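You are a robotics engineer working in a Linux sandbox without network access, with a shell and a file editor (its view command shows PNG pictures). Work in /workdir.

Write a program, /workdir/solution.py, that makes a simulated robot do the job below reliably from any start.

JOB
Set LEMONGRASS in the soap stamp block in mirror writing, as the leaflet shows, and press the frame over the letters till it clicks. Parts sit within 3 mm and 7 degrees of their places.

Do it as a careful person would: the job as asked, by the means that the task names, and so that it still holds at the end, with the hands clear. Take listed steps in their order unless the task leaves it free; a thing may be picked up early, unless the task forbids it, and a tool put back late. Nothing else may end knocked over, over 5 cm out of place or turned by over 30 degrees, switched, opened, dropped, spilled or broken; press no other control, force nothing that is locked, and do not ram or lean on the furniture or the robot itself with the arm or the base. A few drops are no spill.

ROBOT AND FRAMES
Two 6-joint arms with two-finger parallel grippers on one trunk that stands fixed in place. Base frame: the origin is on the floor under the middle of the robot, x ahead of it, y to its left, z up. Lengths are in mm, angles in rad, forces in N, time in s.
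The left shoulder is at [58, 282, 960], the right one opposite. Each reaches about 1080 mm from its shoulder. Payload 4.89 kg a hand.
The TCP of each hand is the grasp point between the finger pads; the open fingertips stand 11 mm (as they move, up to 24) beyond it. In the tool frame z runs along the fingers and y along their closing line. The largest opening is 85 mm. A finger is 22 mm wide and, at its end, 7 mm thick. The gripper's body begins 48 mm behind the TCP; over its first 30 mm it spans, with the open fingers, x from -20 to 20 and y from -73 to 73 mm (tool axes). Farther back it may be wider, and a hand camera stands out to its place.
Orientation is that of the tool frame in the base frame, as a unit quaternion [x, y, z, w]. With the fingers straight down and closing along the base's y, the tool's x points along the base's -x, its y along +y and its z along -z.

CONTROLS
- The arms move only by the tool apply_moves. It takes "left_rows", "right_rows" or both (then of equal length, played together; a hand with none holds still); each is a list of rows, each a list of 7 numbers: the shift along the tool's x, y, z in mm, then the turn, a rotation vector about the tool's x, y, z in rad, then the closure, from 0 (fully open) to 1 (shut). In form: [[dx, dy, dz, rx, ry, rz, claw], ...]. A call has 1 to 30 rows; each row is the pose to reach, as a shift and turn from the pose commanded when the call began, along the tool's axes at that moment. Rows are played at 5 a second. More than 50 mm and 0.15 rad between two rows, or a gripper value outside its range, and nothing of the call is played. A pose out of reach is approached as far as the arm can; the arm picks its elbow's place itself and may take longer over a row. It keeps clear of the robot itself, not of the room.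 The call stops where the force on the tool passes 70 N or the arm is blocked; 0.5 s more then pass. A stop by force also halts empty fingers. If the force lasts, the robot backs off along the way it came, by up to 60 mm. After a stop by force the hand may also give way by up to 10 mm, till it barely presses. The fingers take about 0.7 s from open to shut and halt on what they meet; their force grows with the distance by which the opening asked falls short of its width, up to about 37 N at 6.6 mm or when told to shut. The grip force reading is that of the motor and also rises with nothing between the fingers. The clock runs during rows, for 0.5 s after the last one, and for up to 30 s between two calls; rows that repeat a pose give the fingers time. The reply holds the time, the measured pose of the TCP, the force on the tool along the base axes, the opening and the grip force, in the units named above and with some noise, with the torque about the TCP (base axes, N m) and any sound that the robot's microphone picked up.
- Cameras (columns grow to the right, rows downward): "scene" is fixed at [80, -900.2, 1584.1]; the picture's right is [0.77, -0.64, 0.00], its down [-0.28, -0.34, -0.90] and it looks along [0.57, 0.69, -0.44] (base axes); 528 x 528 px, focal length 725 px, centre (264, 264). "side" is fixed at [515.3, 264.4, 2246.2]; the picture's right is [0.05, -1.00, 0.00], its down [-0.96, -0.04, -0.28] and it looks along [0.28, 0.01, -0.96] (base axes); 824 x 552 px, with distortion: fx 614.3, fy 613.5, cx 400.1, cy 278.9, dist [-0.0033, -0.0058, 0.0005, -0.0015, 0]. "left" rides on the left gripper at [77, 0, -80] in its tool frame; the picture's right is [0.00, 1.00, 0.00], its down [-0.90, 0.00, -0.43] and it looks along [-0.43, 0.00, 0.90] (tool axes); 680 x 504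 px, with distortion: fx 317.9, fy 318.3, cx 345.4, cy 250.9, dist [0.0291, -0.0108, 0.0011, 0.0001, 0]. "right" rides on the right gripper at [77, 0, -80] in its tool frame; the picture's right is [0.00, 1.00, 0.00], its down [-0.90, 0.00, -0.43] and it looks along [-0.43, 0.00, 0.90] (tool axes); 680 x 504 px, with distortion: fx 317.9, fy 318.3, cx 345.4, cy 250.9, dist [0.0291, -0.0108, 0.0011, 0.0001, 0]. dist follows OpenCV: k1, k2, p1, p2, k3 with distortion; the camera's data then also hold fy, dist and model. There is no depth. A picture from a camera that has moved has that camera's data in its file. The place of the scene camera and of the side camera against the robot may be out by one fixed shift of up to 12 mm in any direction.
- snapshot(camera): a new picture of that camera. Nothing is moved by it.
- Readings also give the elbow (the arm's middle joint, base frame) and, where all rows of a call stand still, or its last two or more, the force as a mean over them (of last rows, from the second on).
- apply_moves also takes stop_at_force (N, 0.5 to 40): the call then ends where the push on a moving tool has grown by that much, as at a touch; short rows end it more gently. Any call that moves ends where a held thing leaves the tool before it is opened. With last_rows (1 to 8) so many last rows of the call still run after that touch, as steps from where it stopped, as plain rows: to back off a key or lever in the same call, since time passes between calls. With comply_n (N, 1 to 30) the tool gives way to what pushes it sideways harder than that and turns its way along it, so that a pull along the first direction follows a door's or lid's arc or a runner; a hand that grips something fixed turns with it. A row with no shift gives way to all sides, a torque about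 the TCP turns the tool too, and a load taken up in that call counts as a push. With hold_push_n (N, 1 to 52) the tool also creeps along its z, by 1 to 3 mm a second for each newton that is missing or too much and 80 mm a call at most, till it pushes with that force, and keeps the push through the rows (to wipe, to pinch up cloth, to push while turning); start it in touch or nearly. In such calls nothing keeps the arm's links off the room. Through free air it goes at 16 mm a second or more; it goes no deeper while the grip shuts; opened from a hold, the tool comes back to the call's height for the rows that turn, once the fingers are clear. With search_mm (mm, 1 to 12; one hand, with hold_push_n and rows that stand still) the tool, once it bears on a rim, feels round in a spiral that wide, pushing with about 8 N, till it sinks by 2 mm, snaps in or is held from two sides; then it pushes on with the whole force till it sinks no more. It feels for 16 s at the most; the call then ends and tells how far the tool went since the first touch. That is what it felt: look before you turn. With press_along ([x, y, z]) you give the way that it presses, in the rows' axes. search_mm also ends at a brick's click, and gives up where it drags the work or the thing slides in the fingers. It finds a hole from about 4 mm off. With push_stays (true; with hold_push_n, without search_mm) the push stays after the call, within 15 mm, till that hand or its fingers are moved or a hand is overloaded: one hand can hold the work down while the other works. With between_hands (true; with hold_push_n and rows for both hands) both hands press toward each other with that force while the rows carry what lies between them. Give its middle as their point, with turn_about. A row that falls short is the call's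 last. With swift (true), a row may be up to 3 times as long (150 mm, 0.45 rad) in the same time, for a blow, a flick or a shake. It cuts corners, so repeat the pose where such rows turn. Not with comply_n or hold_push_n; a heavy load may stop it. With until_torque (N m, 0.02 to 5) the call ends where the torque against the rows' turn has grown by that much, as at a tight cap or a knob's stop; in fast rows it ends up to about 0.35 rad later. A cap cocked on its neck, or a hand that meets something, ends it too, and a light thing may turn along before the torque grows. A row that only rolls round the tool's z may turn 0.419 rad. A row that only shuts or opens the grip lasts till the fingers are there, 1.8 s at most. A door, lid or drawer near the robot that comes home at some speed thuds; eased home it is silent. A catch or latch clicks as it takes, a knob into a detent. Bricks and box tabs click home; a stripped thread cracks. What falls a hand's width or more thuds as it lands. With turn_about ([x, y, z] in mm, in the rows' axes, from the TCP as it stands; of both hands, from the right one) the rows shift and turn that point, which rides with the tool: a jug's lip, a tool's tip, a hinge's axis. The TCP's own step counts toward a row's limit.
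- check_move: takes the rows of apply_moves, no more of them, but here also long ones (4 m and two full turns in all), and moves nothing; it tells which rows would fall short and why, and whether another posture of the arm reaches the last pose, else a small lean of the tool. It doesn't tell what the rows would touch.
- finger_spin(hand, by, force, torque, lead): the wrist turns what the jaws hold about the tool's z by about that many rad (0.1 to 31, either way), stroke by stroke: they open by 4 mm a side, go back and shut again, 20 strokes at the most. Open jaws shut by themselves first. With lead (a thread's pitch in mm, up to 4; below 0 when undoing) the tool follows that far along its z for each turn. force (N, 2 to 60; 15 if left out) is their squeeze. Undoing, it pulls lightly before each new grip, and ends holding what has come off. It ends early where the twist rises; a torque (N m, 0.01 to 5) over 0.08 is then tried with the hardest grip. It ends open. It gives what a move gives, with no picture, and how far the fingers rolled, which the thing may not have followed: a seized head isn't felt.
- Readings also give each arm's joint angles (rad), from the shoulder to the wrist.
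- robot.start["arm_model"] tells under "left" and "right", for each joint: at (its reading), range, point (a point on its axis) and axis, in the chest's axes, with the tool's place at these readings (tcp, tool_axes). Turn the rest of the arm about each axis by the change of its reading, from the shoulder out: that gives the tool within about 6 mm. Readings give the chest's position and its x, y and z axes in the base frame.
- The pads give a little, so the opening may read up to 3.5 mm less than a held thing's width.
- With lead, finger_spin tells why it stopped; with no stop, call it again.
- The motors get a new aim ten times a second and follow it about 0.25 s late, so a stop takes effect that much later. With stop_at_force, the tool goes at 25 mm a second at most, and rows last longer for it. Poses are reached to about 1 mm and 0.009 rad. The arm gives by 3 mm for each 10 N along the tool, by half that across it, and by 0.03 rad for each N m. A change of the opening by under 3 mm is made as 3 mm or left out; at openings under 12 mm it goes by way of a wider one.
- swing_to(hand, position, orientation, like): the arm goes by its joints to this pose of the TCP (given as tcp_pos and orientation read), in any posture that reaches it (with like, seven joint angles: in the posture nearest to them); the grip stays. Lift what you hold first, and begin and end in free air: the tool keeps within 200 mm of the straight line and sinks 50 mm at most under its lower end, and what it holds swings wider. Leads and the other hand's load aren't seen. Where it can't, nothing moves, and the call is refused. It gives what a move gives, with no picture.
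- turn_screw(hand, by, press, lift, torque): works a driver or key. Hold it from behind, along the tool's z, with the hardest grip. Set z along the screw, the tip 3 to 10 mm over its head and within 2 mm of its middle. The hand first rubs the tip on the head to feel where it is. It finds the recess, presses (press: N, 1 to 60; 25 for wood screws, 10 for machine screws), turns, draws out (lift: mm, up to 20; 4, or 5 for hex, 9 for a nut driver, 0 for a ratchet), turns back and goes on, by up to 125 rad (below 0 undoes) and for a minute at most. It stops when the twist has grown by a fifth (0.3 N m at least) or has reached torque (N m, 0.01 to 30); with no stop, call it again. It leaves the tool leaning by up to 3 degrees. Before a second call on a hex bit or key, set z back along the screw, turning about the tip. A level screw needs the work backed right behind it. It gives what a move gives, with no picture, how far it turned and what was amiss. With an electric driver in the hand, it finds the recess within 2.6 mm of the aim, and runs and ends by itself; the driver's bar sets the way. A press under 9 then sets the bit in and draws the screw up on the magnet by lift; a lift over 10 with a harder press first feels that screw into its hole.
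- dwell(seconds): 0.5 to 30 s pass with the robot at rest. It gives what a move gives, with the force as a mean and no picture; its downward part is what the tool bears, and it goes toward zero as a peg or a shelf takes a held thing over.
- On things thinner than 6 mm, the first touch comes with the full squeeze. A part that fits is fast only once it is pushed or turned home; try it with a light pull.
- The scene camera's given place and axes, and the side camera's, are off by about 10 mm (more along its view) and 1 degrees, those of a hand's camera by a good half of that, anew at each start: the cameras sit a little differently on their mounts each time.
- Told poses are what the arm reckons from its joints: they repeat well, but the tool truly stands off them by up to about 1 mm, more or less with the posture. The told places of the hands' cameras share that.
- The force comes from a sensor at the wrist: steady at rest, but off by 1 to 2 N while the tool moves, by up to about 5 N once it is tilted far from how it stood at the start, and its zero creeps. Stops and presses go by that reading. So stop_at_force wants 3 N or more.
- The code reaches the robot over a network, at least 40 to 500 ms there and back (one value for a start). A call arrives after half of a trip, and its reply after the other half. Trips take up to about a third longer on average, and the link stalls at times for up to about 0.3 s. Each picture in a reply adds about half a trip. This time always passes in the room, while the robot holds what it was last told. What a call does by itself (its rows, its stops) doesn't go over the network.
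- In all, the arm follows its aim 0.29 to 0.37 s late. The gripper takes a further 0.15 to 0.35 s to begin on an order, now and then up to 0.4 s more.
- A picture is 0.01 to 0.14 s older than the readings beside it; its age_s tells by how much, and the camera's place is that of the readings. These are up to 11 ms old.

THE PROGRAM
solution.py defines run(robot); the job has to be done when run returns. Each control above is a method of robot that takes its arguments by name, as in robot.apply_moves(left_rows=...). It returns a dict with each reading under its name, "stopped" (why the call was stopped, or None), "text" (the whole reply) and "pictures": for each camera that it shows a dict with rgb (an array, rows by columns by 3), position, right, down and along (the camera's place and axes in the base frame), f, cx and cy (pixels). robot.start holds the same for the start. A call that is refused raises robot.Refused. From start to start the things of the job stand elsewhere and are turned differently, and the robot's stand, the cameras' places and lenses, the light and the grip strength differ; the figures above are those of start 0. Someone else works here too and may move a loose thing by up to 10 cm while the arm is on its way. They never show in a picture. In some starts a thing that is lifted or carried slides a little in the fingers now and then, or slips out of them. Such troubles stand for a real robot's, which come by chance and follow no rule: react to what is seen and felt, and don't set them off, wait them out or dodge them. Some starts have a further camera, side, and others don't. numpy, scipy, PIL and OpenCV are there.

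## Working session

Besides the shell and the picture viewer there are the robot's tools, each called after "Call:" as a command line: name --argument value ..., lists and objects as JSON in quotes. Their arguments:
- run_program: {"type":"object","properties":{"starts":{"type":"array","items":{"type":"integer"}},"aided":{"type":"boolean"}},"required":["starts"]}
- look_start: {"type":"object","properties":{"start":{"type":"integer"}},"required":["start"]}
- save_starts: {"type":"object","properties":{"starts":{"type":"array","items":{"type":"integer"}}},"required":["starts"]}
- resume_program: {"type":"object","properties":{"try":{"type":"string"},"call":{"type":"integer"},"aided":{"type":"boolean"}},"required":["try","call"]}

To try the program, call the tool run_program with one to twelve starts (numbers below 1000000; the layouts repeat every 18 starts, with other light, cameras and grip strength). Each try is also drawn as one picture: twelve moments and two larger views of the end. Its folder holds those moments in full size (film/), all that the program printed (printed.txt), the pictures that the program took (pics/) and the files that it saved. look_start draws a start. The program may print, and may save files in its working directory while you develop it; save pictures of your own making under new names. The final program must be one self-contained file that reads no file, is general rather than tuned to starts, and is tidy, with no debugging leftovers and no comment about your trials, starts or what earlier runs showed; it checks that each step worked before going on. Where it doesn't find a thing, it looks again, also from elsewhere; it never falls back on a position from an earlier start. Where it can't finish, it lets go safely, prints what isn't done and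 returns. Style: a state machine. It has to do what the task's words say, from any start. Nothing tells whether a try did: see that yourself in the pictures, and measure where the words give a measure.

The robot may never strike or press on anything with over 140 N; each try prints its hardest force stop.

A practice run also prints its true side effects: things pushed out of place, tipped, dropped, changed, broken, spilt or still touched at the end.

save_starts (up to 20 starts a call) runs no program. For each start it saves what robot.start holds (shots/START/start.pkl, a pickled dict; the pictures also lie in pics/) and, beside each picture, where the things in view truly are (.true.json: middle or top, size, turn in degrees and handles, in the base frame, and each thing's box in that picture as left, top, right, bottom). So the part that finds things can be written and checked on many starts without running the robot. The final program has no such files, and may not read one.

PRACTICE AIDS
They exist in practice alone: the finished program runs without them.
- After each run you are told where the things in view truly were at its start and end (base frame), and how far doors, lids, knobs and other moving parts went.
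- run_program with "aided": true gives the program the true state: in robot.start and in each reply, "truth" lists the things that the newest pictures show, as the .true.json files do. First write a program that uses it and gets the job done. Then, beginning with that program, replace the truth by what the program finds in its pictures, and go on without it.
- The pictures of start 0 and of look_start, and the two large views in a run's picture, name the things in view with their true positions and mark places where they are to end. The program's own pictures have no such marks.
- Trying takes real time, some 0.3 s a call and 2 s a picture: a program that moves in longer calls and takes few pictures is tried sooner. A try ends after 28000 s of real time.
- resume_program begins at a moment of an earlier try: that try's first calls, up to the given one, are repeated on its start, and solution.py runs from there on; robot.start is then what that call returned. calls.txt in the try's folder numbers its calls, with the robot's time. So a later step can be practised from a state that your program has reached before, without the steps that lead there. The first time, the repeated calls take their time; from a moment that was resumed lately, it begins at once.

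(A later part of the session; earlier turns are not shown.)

```bash
cd /workdir; head -70 runs/010_start8/debug.txt | cut -c1-170
```

```text
[24] cal right [1.9 -1.1 -5.3 -0.5 0.1 0.8] <0.96 n3704 6.2 -0.0 -1.0 0.0 0.0 0.2> <0.60 n1855 3.4 1.9 -0.5 -0.0 -0.0 0.2>
[36] cal left [0.7 4.1 7.3 0.0 -0.3 -0.4] <0.94 n3795 -0.2 -0.4 1.3 -0.0 0.0 -0.0> <0.60 n1864 0.3 0.3 0.4 0.0 -0.0 0.0>
[36] stock <0.92 n7624 0.1 -0.1 -0.0 -0.0 0.0 -0.0> <0.58 n3878 -0.2 -0.1 -0.1 -0.0 0.6 -0.0>
[56] letters: A G S P N R T S E M O ?
[59] pick None right <0.96 n85 0.0 0.2 0.0 -0.0 -0.0 0.2>
[63] take 18.0 17.7 [0.1 0.6 -0.5] [0.0 -0.4 0.1]
[66] in hand <0.98 n39 0.4 -0.1 -0.2 0.0 0.1 -0.0> <0.98 n39 0.7 -0.1 -0.7 0.0 0.1 -0.0>
[68] down [0.3 0.1 0.3] [0.0 -0.3 1.6] stopped in row 12 (right hand): the force on the tool changed by as much as was asked; the commanded pose now lies on the row's lin
[77] stands None [0.4 0.1 -0.4 0.2 -0.0 -0.0]
[80] pick None right <0.94 n93 0.6 0.3 -0.0 -0.0 0.0 0.4>
[84] take 18.0 17.7 [0.5 0.0 -0.7] [-0.3 1.1 0.0]
[87] in hand <0.48 n23 0.8 -0.1 0.2 0.0 0.5 -0.0> <0.85 n23 1.4 -0.1 -0.2 0.0 0.3 0.0>
[89] down [0.2 -0.1 -0.1] [0.0 0.1 0.2] stopped in row 12 (right hand): the force on the tool changed by as much as was asked; the commanded pose now lies on the row's li
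[98] stands L [0.3 -0.1 -0.3 0.0 -0.0 179.0]
[101] pick L right <0.90 n75 -0.1 -0.0 0.1 -0.0 -0.0 0.2>
[105] take 18.0 17.7 [-0.0 -0.6 0.6] [0.2 -0.3 0.8]
[109] in hand <0.85 n16 -0.5 -0.3 -0.4 0.1 -0.1 -0.0> <0.87 n16 -0.3 -0.3 -1.0 0.1 0.2 -0.0>
[109] block <0.94 n322 -0.2 -0.1 -0.0 0.0 -0.0 0.0>
[113] seat [-0.5 0.3 0.4] [-0.3 -0.5 6.3] 
[116] read L [0.88 0.50]
[116] set L
[122] pick E left <0.71 n60 -0.1 0.0 0.1 -0.0 0.0 -0.0>
[126] take 18.0 17.7 [-0.2 0.0 0.2] [-0.3 0.3 0.7]
[130] in hand <0.92 n17 -0.2 0.2 -0.0 -0.0 0.1 -0.0> <0.92 n17 -0.5 0.2 0.3 -0.0 0.5 -0.0>
[130] block <0.88 n341 0.4 -0.5 -0.0 0.0 -0.0 -0.1>
[134] seat [-0.4 -0.3 11.6] [-0.4 0.2 0.8] 
[134] SEAT_LETTER: the peg did not go into its socket
[137] down [0.9 0.3 1.2] [-0.5 0.5 1.6] stopped in row 16 (left hand): the force on the tool changed by as much as was asked; the commanded pose now lies on the row's lin
[160] stock <0.91 n3872 -0.0 -0.2 0.0 -0.0 0.0 -0.1> <0.59 n1881 -0.4 0.5 0.5 0.2 -0.9 -0.3>
[186] letters: L* A G S P N R T S M O E
[189] pick E right <0.92 n76 -0.1 -0.1 0.1 0.0 0.0 0.1>
[193] take 18.0 17.7 [-0.4 0.2 0.1] [0.0 -0.2 0.5]
[196] in hand <0.98 n17 -0.4 0.2 -0.2 -0.1 -0.2 0.0> <0.98 n17 -0.4 0.2 -0.2 -0.1 -0.2 0.0>
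[196] block <0.91 n370 -0.1 -0.2 -0.0 -0.0 -0.0 -0.1>
[200] seat [-0.4 -0.0 12.0] [0.7 0.6 1.7] 
[200] SEAT_LETTER: the peg did not go into its socket
[203] down [0.2 0.5 0.5] [0.2 0.3 1.2] stopped in row 16 (right hand): the force on the tool changed by as much as was asked; the commanded pose now lies on the row's lin
[226] stock <0.93 n2776 -0.3 -0.1 0.0 -0.0 0.0 -0.0> <0.72 n1549 0.0 -0.9 0.7 0.1 -0.6 -0.0>
[253] letters: L* A G S P N R T S M O E
[256] pick E right <0.93 n76 0.3 0.1 0.1 -0.0 0.0 0.1>
[260] take 18.0 17.7 [0.4 -0.2 -0.0] [0.0 -0.6 -0.1]
[263] in hand <0.93 n17 -0.7 -0.2 -0.4 0.1 -0.3 -0.0> <0.96 n16 -0.9 -0.2 -0.4 0.1 0.2 -0.0>
[263] block <0.90 n374 -0.1 -0.7 -0.1 0.0 -0.0 -0.0>
[267] seat [-1.4 0.2 1.0] [0.6 0.0 1.4] 
[270] read E [0.97 0.65]
[270] set LE
[275] pick M left <0.73 n60 0.4 0.0 0.1 -0.0 0.0 -0.3>
[279] take 18.0 17.7 [-0.2 -0.1 -0.3] [-0.7 0.5 0.9]
[282] in hand <0.96 n17 -0.2 0.1 -0.1 -0.0 -0.1 0.0> <0.97 n17 -0.6 0.1 0.5 -0.0 0.1 0.0>
[282] block <0.82 n336 0.3 0.3 -0.1 0.0 -0.0 -0.0>
[286] seat [-0.2 0.3 11.0] [-0.8 0.1 0.9] 
[286] SEAT_LETTER: the peg did not go into its socket
[289] down [0.4 -0.1 0.3] [-0.9 0.0 1.6] stopped in row 16 (left hand): the force on the tool changed by as much as was asked; the commanded pose now lies on the row's li
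[312] stock <0.90 n3742 -0.0 0.1 0.0 -0.0 0.0 -0.0> <0.62 n1836 -0.3 -0.5 0.4 0.0 -0.4 0.0>
[340] letters: L* E* A G S P N R T S O M
[343] pick M right <0.84 n71 -0.2 -0.1 0.0 -0.0 -0.0 -0.5>
[347] take 18.0 17.7 [0.4 0.2 -0.3] [0.6 -1.2 0.3]
[350] in hand <0.98 n17 -0.4 -0.0 -0.2 0.0 -0.2 -0.0> <0.98 n17 -0.4 -0.0 -0.1 0.0 -0.1 -0.0>
[350] block <0.92 n367 -0.4 -0.3 -0.0 -0.0 0.0 -0.0>
[354] seat [-0.6 -0.2 4.4] [0.2 -1.3 1.1] 
[354] SEAT_LETTER: the peg did not go into its socket
[357] down [-0.4 0.6 -0.5] [0.3 -1.3 0.8] stopped in row 16 (right hand): the force on the tool changed by as much as was asked; the commanded pose now lies on the row's 
[380] stock <0.89 n3780 0.1 0.1 0.0 -0.0 0.0 0.1> <0.65 n1828 0.6 0.3 2.1 0.6 -5.3 -0.2>
[409] letters: L* E* A G S P N R T S O M
[412] pick M right <0.84 n76 0.1 0.1 0.0 -0.0 -0.0 0.1>
[416] take 18.0 17.7 [-0.4 0.5 0.5] [0.1 -1.5 0.5]
[419] in hand <0.80 n15 -0.3 0.2 -0.2 -0.1 -0.0 0.0> <0.78 n15 -0.2 0.2 -0.6 -0.1 0.3 0.0>
[419] block <0.91 n366 -0.1 -0.2 -0.0 -0.0 0.0 -0.0>
[423] seat [-0.8 0.0 11.8] [0.3 -0.8 0.6] 
[423] SEAT_LETTER: the peg did not go into its socket
```

```bash
cd /workdir && ls && wc -l src/* && cat mk.sh && cat dev/hook.py && cat src/a_head.py src/b_parts.py
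```

```text
__pycache__
dev
kin.py
mk.sh
mont.py
pics
runs
shots
solution.py
src
start0
tab.py
v
  100 src/a_head.py
  148 src/b_parts.py
  155 src/c_arm.py
  199 src/d_vision.py
  167 src/e_find.py
  131 src/f_letters.py
  189 src/g_plan.py
  425 src/h_job.py
 1514 total
#!/bin/bash
# usage: mk.sh [test file]   builds solution.py
cd /workdir
if [ "$1" = final ]; then cat src/*.py > solution.py; else cat src/*.py $1 dev/hook.py > solution.py; fi
python -m py_compile solution.py


# ---- development hook: records all calls
import pickle as _pk, time as _tm, builtins as _bi
_LOG=[]
_OUT=open('debug.txt','w')
def _fmt(a):
    if isinstance(a,Fit): return f"<{a.score:.2f} n{a.count} "+' '.join(f'{k:.1f}' for k in a.change*[1,1,1,57.3,57.3,57.3])+'>'
    if isinstance(a,(np.ndarray,tuple)): return '['+' '.join(f'{k:.2f}' if abs(k)<1 and isinstance(a,tuple) else f'{k:.1f}' for k in a)+']'
    if isinstance(a,float): return f'{a:.1f}'
    return str(a)
def dbg(*a): _bi.print(f'[{len(_LOG)-1}]',*map(_fmt,a),file=_OUT,flush=True)
def print(*a):
    dbg(*a)
    if not str(a[0]).startswith('set'): _bi.print(f'[{len(_LOG)-1}]',*a)
class _Rec:
    def __init__(s, robot):
        s._r=robot; s.start=robot.start; s.Refused=robot.Refused; _LOG.append(('start',{},s._slim(robot.start)))
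    def _slim(s,r):
        if not isinstance(r,dict): return r
        r=dict(r)
        if 'pictures' in r: r['pictures']={c:dict(p,rgb=cv2.imencode('.png',p['rgb'])[1]) for c,p in r['pictures'].items() if c in('left','right')}
        return r
    def __getattr__(s,n):
        def f(**k):
            r=getattr(s._r,n)(**k); _LOG.append((n,k,s._slim(r))); return r
        return f
def run(robot):
    job=Job(_Rec(robot))
    try: job.run()
    finally:
        _pk.dump(_LOG,open('log.pkl','wb')); _pk.dump({a.name:a.camera_error for a in job.arms},open('cal.pkl','wb'))
        _bi.print('cpu',round(_tm.process_time()),'pics',sum(l[0]=='snapshot' for l in _LOG))
"""Set LEMONGRASS in the soap stamp block, in mirror writing, and click the frame over it.

All things are found with the hand cameras by fitting box models to the edges in the pictures.
Lengths are in mm, and a pose is a 4 x 4 matrix in the base frame unless its name says otherwise.
"""
from copy import copy
from dataclasses import dataclass, field
from enum import Enum, auto
from functools import lru_cache
from itertools import islice, product

import cv2
import numpy as np
from scipy.spatial.transform import Rotation

WORD = "LEMONGRASS"
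X, Y, Z = np.eye(3)


class Trouble(Exception):
    """A step did not work; the things have to be looked at anew."""


# ---------------------------------------------------------------- poses


def shift(x=0.0, y=0.0, z=0.0):
    pose = np.eye(4)
    pose[:3, 3] = x, y, z
    return pose


def turn(axis, degrees):
    return twist(np.r_[0, 0, 0, np.radians(degrees) * np.asarray(axis)])


def twist(six):
    """The pose made of a shift and a rotation vector."""
    pose = shift(*six[:3])
    pose[:3, :3] = cv2.Rodrigues(np.asarray(six[3:], float))[0]
    return pose


def untwist(pose):
    return np.r_[pose[:3, 3], Rotation.from_matrix(pose[:3, :3]).as_rotvec()]


def inverse(pose):
    back = np.eye(4)
    back[:3, :3] = pose[:3, :3].T
    back[:3, 3] = -pose[:3, :3].T @ pose[:3, 3]
    return back


def carry(pose, points):
    return np.asarray(points, float) @ pose[:3, :3].T + pose[:3, 3]


def raised(pose, height):
    return shift(z=height) @ pose


def heading(vector):
    return np.degrees(np.arctan2(vector[1], vector[0]))


def angle(a, b):
    return np.degrees(np.arccos(np.clip(np.dot(a, b), -1, 1)))


def unit(vectors):
    return vectors / np.maximum(np.linalg.norm(vectors, axis=-1, keepdims=True), 1e-9)


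def apart(a, b):
    """How far two poses lie from each other, in mm and in degrees."""
    six = untwist(inverse(a) @ b)
    return np.linalg.norm(six[:3]), np.degrees(np.linalg.norm(six[3:]))


def box(x, y, z):
    """Lower and upper corner of a box; a single number is a size that is centred on 0."""
    return np.array([(-s / 2, s / 2) if np.isscalar(s) else s for s in (x, y, z)], float).T


def corners(a_box):
    return np.array(list(product(*a_box.T)))


def cuboids(boxes):
    """Boxes as matrices that map the cube from -1 to 1 onto them, so that poses can carry them."""
    return np.array([shift(*(low + high) / 2) @ np.diag([*(high - low) / 2, 1]) for low, high in boxes])


def grown(boxes, margin):
    return np.asarray(boxes) + np.array([[-margin], [margin]])


DOWN = turn(Y, 180)

# ---------------------------------------------------------------- the hand

OPEN_WIDTH = 85.0
PAD_HALF = 11.0


def tip_length(width):
    """How far the fingertips stand beyond the TCP at this opening."""
    return -33.0 + np.sqrt(57.0 ** 2 - (width / 2 - 6.0) ** 2)


def finger_boxes(width):
    """Pad, back and knuckle of both fingers, in the tool frame."""
    tip, half = tip_length(width), width / 2
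    boxes = []
    for side in (-1, 1):
        boxes += [box(2 * PAD_HALF, sorted((side * half, side * (half + 7))), (tip - 38, tip)),
                  box(18, sorted((side * (half + 6), side * (half + 14))), (tip - 42, tip - 6)),
                  box(29, sorted((side * (half + 1), side * (half + 34))), (tip - 62, tip - 38))]
    return boxes


@lru_cache(maxsize=None)
def hand_solids(width):
    """The hand with its camera, in the tool frame; the parts far from the tips have wider margins."""
    fingers = [grown(a_box, margin) for a_box, margin in zip(finger_boxes(width), (0, 0.5, 2) * 2)]
    body = grown([box(40, 146, (-90, -40)), box(76, 76, (-200, -88)), box((-55, -30), 38, (-126, -86)),
                  box((30, 85), 38, (-125, -95))], 3)
    camera = shift(77, 0, -80) @ turn(Y, -25.5) @ cuboids([box(28, 44, (-36, 0))])
    return np.vstack([cuboids([*fingers, *body]), camera])


# ---------------------------------------------------------------- the parts


class Model:
    """A part made of boxes of one material, with points along their edges; covers hide edges."""

    def __init__(self, material, step, boxes, covers=()):
        self.material, self.boxes = material, np.array(boxes)
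        self.solid = np.array([*boxes, *covers])
        points, ways = [], []
        for (low, high), axis in product(self.boxes, range(3)):
            count = int((high[axis] - low[axis]) / step + 0.5)
            others = [(axis + 1) % 3, (axis + 2) % 3]
            for first, second in product((low, high), repeat=2):
                edge = np.zeros((count, 3))
                edge[:, axis] = low[axis] + (high[axis] - low[axis]) * (np.arange(count) + 0.5) / max(count, 1)
                edge[:, others] = first[others[0]], second[others[1]]
                points.append(edge)
                ways.append(np.tile(np.eye(3)[axis], (count, 1)))
        self.points, self.ways = np.vstack(points), np.vstack(ways)
        self.cuboids = cuboids(self.solid)


TABLE_GUESS = 900.0

# A letter's origin is under its peg; x runs along the row and y to the top of the glyph.
PEG_TOP, FLANGE_TOP, BODY_TOP, GLYPH_TOP = 7.5, 10.5, 25.3, 27.6
LETTER_MIDDLE = shift(z=14)
LETTER = Model("black", 1.5,
               [box(9.4, 13.7, (0, PEG_TOP)), box(14.6, 23.7, (PEG_TOP, FLANGE_TOP)),
                box(14.6, 17.7, (FLANGE_TOP, BODY_TOP))],
               [box(11.5, 15.5, (BODY_TOP, GLYPH_TOP))])

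# The ways in which a letter rests on a level top, with its middle over the origin.
UPRIGHT = np.eye(4)
FLAT = shift(z=7.3) @ turn(Y, 90) @ inverse(LETTER_MIDDLE)
ON_EDGE = shift(z=10.9) @ turn(X, 101.5) @ inverse(LETTER_MIDDLE)


def arc(x, y, wide, high, first, last):
    angles = np.radians(np.linspace(first, last, 16))
    return list(zip(x + wide * np.cos(angles), y + high * np.sin(angles)))


# The strokes of the glyphs as they print; on a letter they are mirrored.
STROKE_WIDTH = 2.9
STROKES = {
    "A": [[(-5, -6.5), (0, 6.5), (5, -6.5)], [(-3.3, -2.5), (3.3, -2.5)]],
    "E": [[(4.3, 6.5), (-4, 6.5), (-4, -6.5), (4.3, -6.5)], [(-4, 0), (2.5, 0)]],
    "G": [arc(0, 0, 4.8, 6.5, 46, 350) + [(0.7, -1.2)]],
    "L": [[(-4, 6.5), (-4, -6.5), (4.3, -6.5)]],
    "M": [[(-4.9, -6.5), (-4.9, 6.5), (0, -1.8), (4.9, 6.5), (4.9, -6.5)]],
    "N": [[(-4.4, -6.5), (-4.4, 6.5), (4.4, -6.5), (4.4, 6.5)]],
    "O": [arc(0, 0, 4.8, 6.5, 0, 360)],
    "P": [[(-4, -6.5), (-4, 6.5), *arc(0.6, 2.75, 3.7, 3.75, 90, -90), (-4, -1)]],
    "R": [[(-4, -6.5), (-4, 6.5), *arc(0.8, 3, 3.6, 3.5, 90, -90), (-4, -0.5)], [(0, -0.5), (4.5, -6.5)]],
    "S": [arc(0, 3.25, 4.1, 3.25, 10, 270) + arc(0, -3.25, 4.1, 3.25, 90, -170)],
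    "T": [[(-4.7, 6.5), (4.7, 6.5)], [(0, 6.5), (0, -6.5)]],
}

# The block's origin is the middle of its top, with the red stripe toward -y and the first socket toward +x.
PITCH, BLOCK_HEIGHT = 16.0, 20.0
BLOCK_BOX = box(200, 56, (-BLOCK_HEIGHT, 0))
STRIPE = Model("red", 1.7, [box(199.8, (-27, -22), (-0.1, 0))])

# The frame's origin is the middle of its underside; it lies on the floor of its tray.
FRAME_HEIGHT, FRAME_WIDTH, TRAY_FLOOR = 12.3, 38.0, 4.0
FRAME = Model("teal", 3.0,
              [box(185.7, y, (2.5, FRAME_HEIGHT)) for y in ((-18.9, -9.9), (9.9, 18.9))]
              + [box(x, 37.8, (0, FRAME_HEIGHT)) for x in ((-92.85, -80.45), (80.45, 92.85))])
TRAY_BOX = box(214, 74, (-TRAY_FLOOR, 3.5))

# A holder's origin is the middle of its top.
HOLDER_HEIGHT = 18.0
HOLDER = Model("wood", 4.0, [box(140, 110, (-HOLDER_HEIGHT, 0))])
HOLDER_SLOTS = list(product((-45, 0, 45), (-28, 28)))

# The leaflet's origin is the middle of its foot; it leans back toward +y and has three teal prints in a row.
LEAFLET = turn(X, 61) @ cuboids([box(436, (-10, 312), (-150, 4))])
PRINT_HEIGHT, PRINT_SETBACK, PRINT_SPAN = 66.0, 30.0, 264.0
BEHIND_LEAFLET = cuboids([box(1600, (55, 500), (0, 70)), box(1600, (170, 500), (0, 260))])


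def socket(index):
    """Pose of a seated letter in the block's frame."""
    return shift(PITCH * ((len(WORD) - 1) / 2 - index), 0, -PEG_TOP)




@lru_cache(maxsize=None)
def row_model(count):
    """The first letters of the word as one bar, in the block's frame."""
    boxes = LETTER.solid[1:] + socket(0)[:3, 3]
    boxes[:, 0, 0] -= PITCH * (count - 1)
    return Model("black", 2.0, boxes[:2], boxes[2:])


class Faces:
    """Two opposite faces by which a part can be held; the wider boxes have to stay clear of the pads."""

    def __init__(self, axis, a_box, wider=(), merit=0.0):
        self.closing, self.merit = np.eye(3)[axis], merit
        self.middle, self.width = a_box.mean(0), np.ptp(a_box[:, axis])
        self.wider = cuboids(wider) if len(wider) else np.zeros((0, 4, 4))
        steps = [[self.middle[axis]] if index == axis else np.arange(low + 0.5, high, 1.0)
                 for index, (low, high) in enumerate(a_box.T)]
        self.points = np.array(list(product(*steps)))


PEG, FLANGE, BODY = LETTER.boxes
HEAD_AND_FOOT = Faces(1, BODY, [FLANGE])
LETTER_FACES = [HEAD_AND_FOOT, Faces(0, box(14.6, 17.7, (PEG_TOP, BODY_TOP))),
                Faces(2, box(9.4, 13.7, (0, GLYPH_TOP)), merit=-0.7),
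                Faces(1, FLANGE, merit=-0.4), Faces(1, PEG, [FLANGE], merit=-0.4)]
FRAME_SIDES = Faces(1, box(60, FRAME_WIDTH, (2.5, FRAME_HEIGHT)))
```

```bash
cd /workdir && cat src/c_arm.py src/d_vision.py
```

```text
# ---------------------------------------------------------------- arms


class Arm:
    """One arm: where it can reach, and how it is moved."""

    def __init__(self, link, name):
        self.link, self.name = link, name
        self.side = 1 if name == "left" else -1
        self.closure = 0.0
        self.camera_error = np.eye(4)
        self.calibrated = False
        model = link.start["arm_model"][name]
        point, axis = np.array(model["point"]), np.array(model["axis"])
        self.base = point[0] + link.start["chest position"]
        self.upper = np.linalg.norm(np.cross(point[3] - point[1], axis[1]))
        self.fore = np.linalg.norm(np.cross(point[4] - point[3], axis[1]))
        self.offset = abs((point[6] - point[0]) @ axis[1])
        self.wrist = abs((point[6] - point[5]) @ axis[5])
        self.hand = abs((model["tcp"] - point[5]) @ axis[6])
        self.limits = np.delete(model["range"], 2, axis=0) + (0.08, -0.08)
        self.limits[4] = 0.35, np.pi - 0.35
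        self.rest = shift(400, 480 * self.side, 1190) @ DOWN

    @property
    def pose(self):
        pose = shift(*self.link.reading[self.name + "_tcp_pos"])
        pose[:3, :3] = Rotation.from_quat(self.link.reading[self.name + "_orientation"]).as_matrix()
        return pose

    @property
    def width(self):
        return self.link.reading[self.name + "_width"]

    @property
    def force(self):
        return np.array(self.link.reading[self.name + "_ft_force"])

    def posture(self, pose, spare=0.0):
        """Joint angles for a tool pose and points on the wrist and forearm; None if a joint has less to spare."""
        flip = np.array([1, -self.side, 1])
        tool_x, tool_z = pose[:3, 0] * flip, pose[:3, 2] * flip
        third = (pose[:3, 3] - self.base) * flip - self.hand * tool_z
        radius = np.hypot(third[0], third[1])
        if radius < 2 * self.offset:
            return None
        pan = np.arctan2(third[1], third[0]) - np.arcsin(self.offset / radius)
        out, across = np.array([np.cos(pan), np.sin(pan), 0]), np.array([-np.sin(pan), np.cos(pan), 0])
        pitch = np.arctan2(-tool_z @ out, -tool_z[2])
        stub = np.cos(pitch) * out - np.sin(pitch) * Z
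        second = third - self.wrist * stub
        ahead, up = second @ out, second[2]
        cosine = (ahead ** 2 + up ** 2 - self.upper ** 2 - self.fore ** 2) / (2 * self.upper * self.fore)
        if abs(cosine) >= 0.99 - spare / 3:
            return None
        elbow = np.arccos(cosine)
        lift = np.arctan2(ahead, up) - np.arctan2(self.fore * np.sin(elbow), self.upper + self.fore * cosine)
        bend = np.arccos(tool_z @ across)
        rolled = np.sin(bend) * across + np.cos(bend) * (np.sin(pitch) * out + np.cos(pitch) * Z)
        roll = np.arctan2(tool_x @ rolled, -tool_x @ stub)
        joints = np.array([pan, lift, elbow, lift + elbow - pitch, bend, roll])
        if (joints < self.limits[:, 0] + spare).any() or (joints > self.limits[:, 1] - spare).any():
            return None
        first = second - self.offset * across
        knee = self.upper * (np.sin(lift) * out + np.cos(lift) * Z)
        points = np.array([third, second, first, 0.7 * first + 0.3 * knee]) * flip + self.base
        return joints, points

    def attitude(self, joints):
        """The tool's orientation at these joint angles."""
        pan, lift, elbow, nod, bend, roll = joints
        pose = (turn(Z, np.degrees(pan)) @ turn(Y, np.degrees(lift + elbow - nod))
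                @ turn(X, 90 - np.degrees(bend)) @ DOWN @ turn(Z, np.degrees(roll)))
        flip = np.diag([1, -self.side, 1, 1])
        return flip @ pose @ flip

    def line(self, start, goal):
        """Poses along a straight line, turning the way that the joints allow; None if there is none."""
        ends = [self.posture(start), self.posture(goal)]
        if ends[0] is None or ends[1] is None:
            return None
        first, last = ends[0][0], ends[1][0]
        distance, degrees = apart(start, goal)
        if degrees < 20 and abs(last[5] - first[5]) < 2:
            return straight(start, goal, 30)
        count = int(max(distance / 30, np.linalg.norm(self.turns(last - first)) / 0.12)) + 1
        shares = np.arange(1, count + 1) / count
        return [shift(*start[:3, 3] + share * (goal[:3, 3] - start[:3, 3]))
                @ self.attitude(first + share * (last - first)) for share in shares]

    @staticmethod
    def turns(change):
        return abs(change[0]) + abs(change[5]), change[1] + change[2] - change[3], change[4]

    @property
    def clicked(self):
        return "click" in self.link.reading["text"].lower()

    def play(self, poses, settle=1, **options):
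        """Move through the poses; tells whether the call was stopped."""
        origin = inverse(self.pose)
        rows = [[*map(float, untwist(origin @ pose)), self.closure] for pose in poses]
        rows += rows[-1:] * settle
        return bool(self.link.act({self.name + "_rows": rows, **options})["stopped"])

    def follow(self, poses):
        """Move through free air."""
        while poses:
            part, poses = poses[:20], poses[20:]
            stopped = self.play(part)
            distance, degrees = apart(self.pose, part[-1])
            if stopped or distance > 6 or degrees > 3:
                raise Trouble(f"the {self.name} arm did not get where it was sent")

    def glide(self, goal):
        self.follow(straight(self.pose, goal, 20))

    def feel(self, goal, force):
        """Move toward the goal, slowly at the end; tells whether something was touched on the way."""
        poses = straight(self.pose, goal, 1.0)
        slow = max(len(poses) - 13, 0)
        poses = poses[:slow][::-1][::max(5, slow // 14 + 1)][::-1] + poses[slow:][::-2][::-1]
        return self.play(poses, settle=2, stop_at_force=force)

    def set_width(self, width):
        """Open or shut the fingers, with the arm at rest."""
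        self.closure = float(np.clip(1 - width / OPEN_WIDTH, 0, 1))
        self.play([self.pose], settle=3)

    def look(self):
        picture = self.link.robot.snapshot(camera=self.name)["pictures"][self.name]
        return View(self, picture)


def straight(start, goal, step):
    """Poses from start to goal, evenly spaced."""
    six = untwist(inverse(start) @ goal)
    count = int(max(np.linalg.norm(six[:3]) / step, np.linalg.norm(six[3:]) / 0.1)) + 1
    return [start @ twist(six * (index + 1) / count) for index in range(count)]


class Link:
    """The robot with its newest readings."""

    def __init__(self, robot):
        self.robot = robot
        self.start = self.reading = robot.start

    def act(self, arguments):
        try:
            self.reading = self.robot.apply_moves(**arguments)
        except self.robot.Refused as refusal:
            raise Trouble(f"a move was refused: {refusal}") from refusal
        return self.reading

# ---------------------------------------------------------------- pictures


class View:
    """A hand camera's picture, scaled so that the table top is white, with the camera's geometry."""

    def __init__(self, arm, picture):
        self.arm, self.tool, self.width = arm, arm.pose, arm.width
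        left, _, right = np.linalg.svd(np.array([picture["right"], picture["down"], picture["along"]]).T)
        self.told = shift(*picture["position"])
        self.told[:3, :3] = left @ right
        self.focal = np.array([picture["f"], picture.get("fy", picture["f"])])
        self.centre = np.array([picture["cx"], picture["cy"]])
        self.distortion = np.array(picture.get("dist", np.zeros(5)), float)
        rgb = picture["rgb"].astype(np.float32)
        coarse = rgb[::4, ::4].reshape(-1, 3)
        grey = coarse[coarse.min(1) > 0.7 * coarse.max(1)]
        bright = grey[grey[:, 1] >= np.percentile(grey[:, 1], 55)] if len(grey) > 50 else coarse
        self.rgb = rgb / np.maximum(np.median(bright, axis=0), 1).astype(np.float32)
        self.channels = {}

    @property
    def camera(self):
        return self.told @ self.arm.camera_error

    def channel(self, name):
        """A picture that is high on the named material and low around it."""
        if name not in self.channels:
            red, green, blue = np.moveaxis(self.rgb, 2, 0)
            self.channels[name] = {
                "red": lambda: 1.5 * (red - 2 * green + blue),
                "teal": lambda: 2.5 * (np.minimum(green, 2 * blue - green) - red),
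                "wood": lambda: (red - blue) / (red + blue + 0.2) * 1.5,
                "black": lambda: 1 - 1.5 * np.maximum(red, green) + 0.5 * np.minimum(red, blue),
                "ink": lambda: cv2.morphologyEx(cv2.blur(self.channel("black"), (2, 2)), cv2.MORPH_CLOSE, np.ones((11, 11))) > 0.62,
                "gold": lambda: red + green - 1.3 * blue,
            }[name]().astype(np.float32)
        return self.channels[name]

    def project(self, points):
        local = carry(inverse(self.camera), points)
        depth = np.maximum(local[..., 2], 1.0)
        x, y = np.clip(local[..., 0] / depth, -1.6, 1.6), np.clip(local[..., 1] / depth, -1.6, 1.6)
        k1, k2, p1, p2, k3 = self.distortion
        square = x * x + y * y
        gain = 1 + square * (k1 + square * (k2 + square * k3))
        bent = np.stack([x * gain + 2 * p1 * x * y + p2 * (square + 2 * x * x),
                         y * gain + 2 * p2 * x * y + p1 * (square + 2 * y * y)], -1)
        return bent * self.focal + self.centre

    def ground(self, pixels, height):
        """Where the rays through these pixels meet a level plane."""
        plain = (np.reshape(pixels, (-1, 1, 2)) - self.centre) / self.focal
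        plain = cv2.undistortPoints(plain, np.eye(3), self.distortion)[:, 0]
        camera = self.camera
        rays = np.c_[plain, np.ones(len(plain))] @ camera[:3, :3].T
        return camera[:3, 3] + rays * ((height - camera[2, 3]) / np.minimum(rays[:, 2], -0.05))[:, None]

    def open_area(self):
        """The part of the picture that the fingers leave free."""
        key = ("open", self.arm.calibrated)
        if key not in self.channels:
            area = np.ones(self.rgb.shape[:2], np.uint8)
            half, tip = self.width / 2, tip_length(self.width)
            pieces = [corners(a_box) for a_box in finger_boxes(self.width)] + [corners(box(60, 72, (-70, -53)))]
            for side in (-1, 1):
                knuckle = box(39, sorted((side * (half + 1), side * (half + 30))), (tip - 58, tip - 44))
                pieces.append(np.vstack([corners(knuckle), corners(box(39, sorted((side * 8, side * 62)), (-70, -66)))]))
            for piece in pieces:
                pixels = self.project(carry(self.tool, piece))
                cv2.fillConvexPoly(area, cv2.convexHull(np.round(pixels).astype(np.int32)), 0)
            area[[0, -1]] = area[:, [0, -1]] = 0
            self.channels[key] = cv2.distanceTransform(area, cv2.DIST_L2, 3) - (1 if self.arm.calibrated else 20)
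        return self.channels[key]

    def sees(self, points, margin=3):
        return sample(self.open_area(), self.project(points)) > margin


def sample(image, pixels):
    """Values of a picture at places between the pixels."""
    pixels = np.asarray(pixels, np.float32)
    grid = pixels.reshape(len(pixels), -1, 2)
    if not grid.size:
        return np.zeros(pixels.shape[:-1] + image.shape[2:], np.float32)
    values = cv2.remap(image, grid, None, cv2.INTER_LINEAR, borderMode=cv2.BORDER_REPLICATE)
    return values.reshape(pixels.shape[:-1] + image.shape[2:])


def first_hit(origin, rays, boxes):
    """For each ray, the multiple of it at which it first meets one of the boxes."""
    slopes = 1 / np.where(abs(rays) < 1e-9, 1e-9, rays)[:, None]
    lows, highs = (boxes[:, 0] - origin) * slopes, (boxes[:, 1] - origin) * slopes
    near, far = np.minimum(lows, highs).max(-1), np.maximum(lows, highs).min(-1)
    return np.where((near < far) & (near > 0), near, np.inf).min(1)


def outline(model, pose, view, others=()):
    """Visible points of a part's outline: in space, in the picture, and the outward direction there."""
    camera = view.camera[:3, 3]
    eye = carry(inverse(pose), camera)
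    rays = model.points - eye
    sideways = 0.25 * unit(np.cross(rays, model.ways))
    one, other = (np.isfinite(first_hit(eye, rays + way * sideways, model.solid)) for way in (1, -1))
    keep = one != other
    keep[keep] = first_hit(eye, rays[keep], model.solid) > 0.99
    outward = np.where(one[:, None], -sideways, sideways)[keep] @ pose[:3, :3].T
    points, ways = carry(pose, model.points[keep]), model.ways[keep] @ pose[:3, :3].T
    pixels = view.project(points)
    normals = unit((view.project(points + 0.1 * ways) - pixels)[:, ::-1] * (1, -1))
    normals *= np.sign(((view.project(points + outward) - pixels) * normals).sum(1))[:, None]
    keep = sample(view.open_area(), pixels) > 1.5
    for boxes, place in others:
        back = inverse(place)
        eye = carry(back, camera)
        keep &= first_hit(eye, carry(back, points + 2 * outward) - eye, boxes) > 0.99
    return points[keep], pixels[keep], normals[keep]


def edge_offsets(image, pixels, normals, reach):
    """How far along each normal the picture falls most steeply, and how steeply."""
    steps = np.arange(-reach - 1, reach + 1.1, 0.5)
    line = pixels[:, None] + normals[:, None] * steps[:, None]
    along = (normals[:, ::-1] * (1, -1))[:, None]
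    profile = sum(sample(image, line + way * along) for way in (-1, 0, 1)) / 3
    fall, steps = profile[:, :-4] - profile[:, 4:], steps[2:-2]
    best = (fall * np.exp(-0.3 * (steps / reach) ** 2)).argmax(1).clip(1, len(steps) - 2)
    rows = np.arange(len(best))
    before, peak, after = fall[rows, best - 1], fall[rows, best], fall[rows, best + 1]
    fine = (0.5 * (before - after) / np.minimum(before - 2 * peak + after, -1e-6)).clip(-1, 1)
    return steps[best] + 0.5 * fine, np.where(peak >= np.maximum(before, after) - 0.01, peak, 0)


class Fit:
    """A part's pose as it is fitted, held by a spread (mm and degrees) along the axes of a frame."""

    def __init__(self, models, pose, spread, axes=None, others=()):
        self.models = models if isinstance(models, list) else [models]
        self.first, self.others = pose, others
        self.axes = shift(*pose[:3, 3]) if axes is None else axes
        self.stiffness = 1 / np.maximum(np.r_[spread[:3], np.radians(spread[3:])], 1e-6) ** 2
        self.change = np.zeros(6)
        self.score, self.count = 0.0, 0

    @property
    def pose(self):
        return self.axes @ twist(self.change) @ inverse(self.axes) @ self.first


CAMERA_STIFFNESS = 1 / np.r_[5, 5, 5, 0.015, 0.015, 0.015] ** 2
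EDGE_CONTRAST = 0.06


def adjust(fits, views, reaches, camera_of=None):
    """Move the parts, and one arm's camera if given, till their outlines lie on the pictures' edges."""
    size = 6 * len(fits)
    for reach in reaches:
        matrix, vector = np.zeros((size + 6, size + 6)), np.zeros(size + 6)
        for index, fit in enumerate(fits):
            columns = np.r_[6 * index:6 * index + 6, size:size + 6]
            pose, good, fit.count = fit.pose, 0, 0
            for view, model in product(views, fit.models):
                points, pixels, normals = outline(model, pose, view, fit.others)
                if len(points) < 3:
                    continue
                offsets, falls = edge_offsets(view.channel(model.material), pixels, normals, reach)
                slopes = np.stack([((view.project(points + 0.1 * way) - pixels) * normals).sum(1) * 10
                                   for way in (X, Y, Z)], 1)
                rows = np.hstack([leverage(fit.axes @ shift(*fit.change[:3]), points, slopes),
                                  -leverage(view.camera, points, slopes)])
                weights = (falls > EDGE_CONTRAST) / (1 + (offsets / (0.3 * reach)) ** 2) / (0.35 * reach) ** 2
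                matrix[np.ix_(columns, columns)] += rows.T @ (rows * weights[:, None])
                vector[columns] += rows.T @ (weights * offsets)
                good += ((falls > EDGE_CONTRAST) * np.exp(-0.5 * (offsets / 0.9) ** 2)).sum()
                fit.count += len(points)
            fit.score = good / max(fit.count, 1)
            matrix[columns[:6], columns[:6]] += fit.stiffness
            vector[columns[:6]] -= fit.stiffness * fit.change
        if camera_of:
            matrix[size:, size:] += np.diag(CAMERA_STIFFNESS)
            vector[size:] -= CAMERA_STIFFNESS * untwist(camera_of.camera_error)
            step = np.linalg.solve(matrix, vector)
            camera_of.camera_error = camera_of.camera_error @ twist(step[size:])
        else:
            step = np.linalg.solve(matrix[:size, :size], vector[:size])
        for index, fit in enumerate(fits):
            fit.change = fit.change + step[6 * index:6 * index + 6]
    return fits


def leverage(axes, points, slopes):
    """How a small shift and turn along these axes moves the points across their edges."""
    return np.hstack([slopes @ axes[:3, :3], np.cross(points - axes[:3, 3], slopes) @ axes[:3, :3]])


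def refit(models, pose, views, spread, reaches=(4, 3, 2, 2), **options):
    return adjust([Fit(models, pose, spread, **options)], views, reaches)[0]
```

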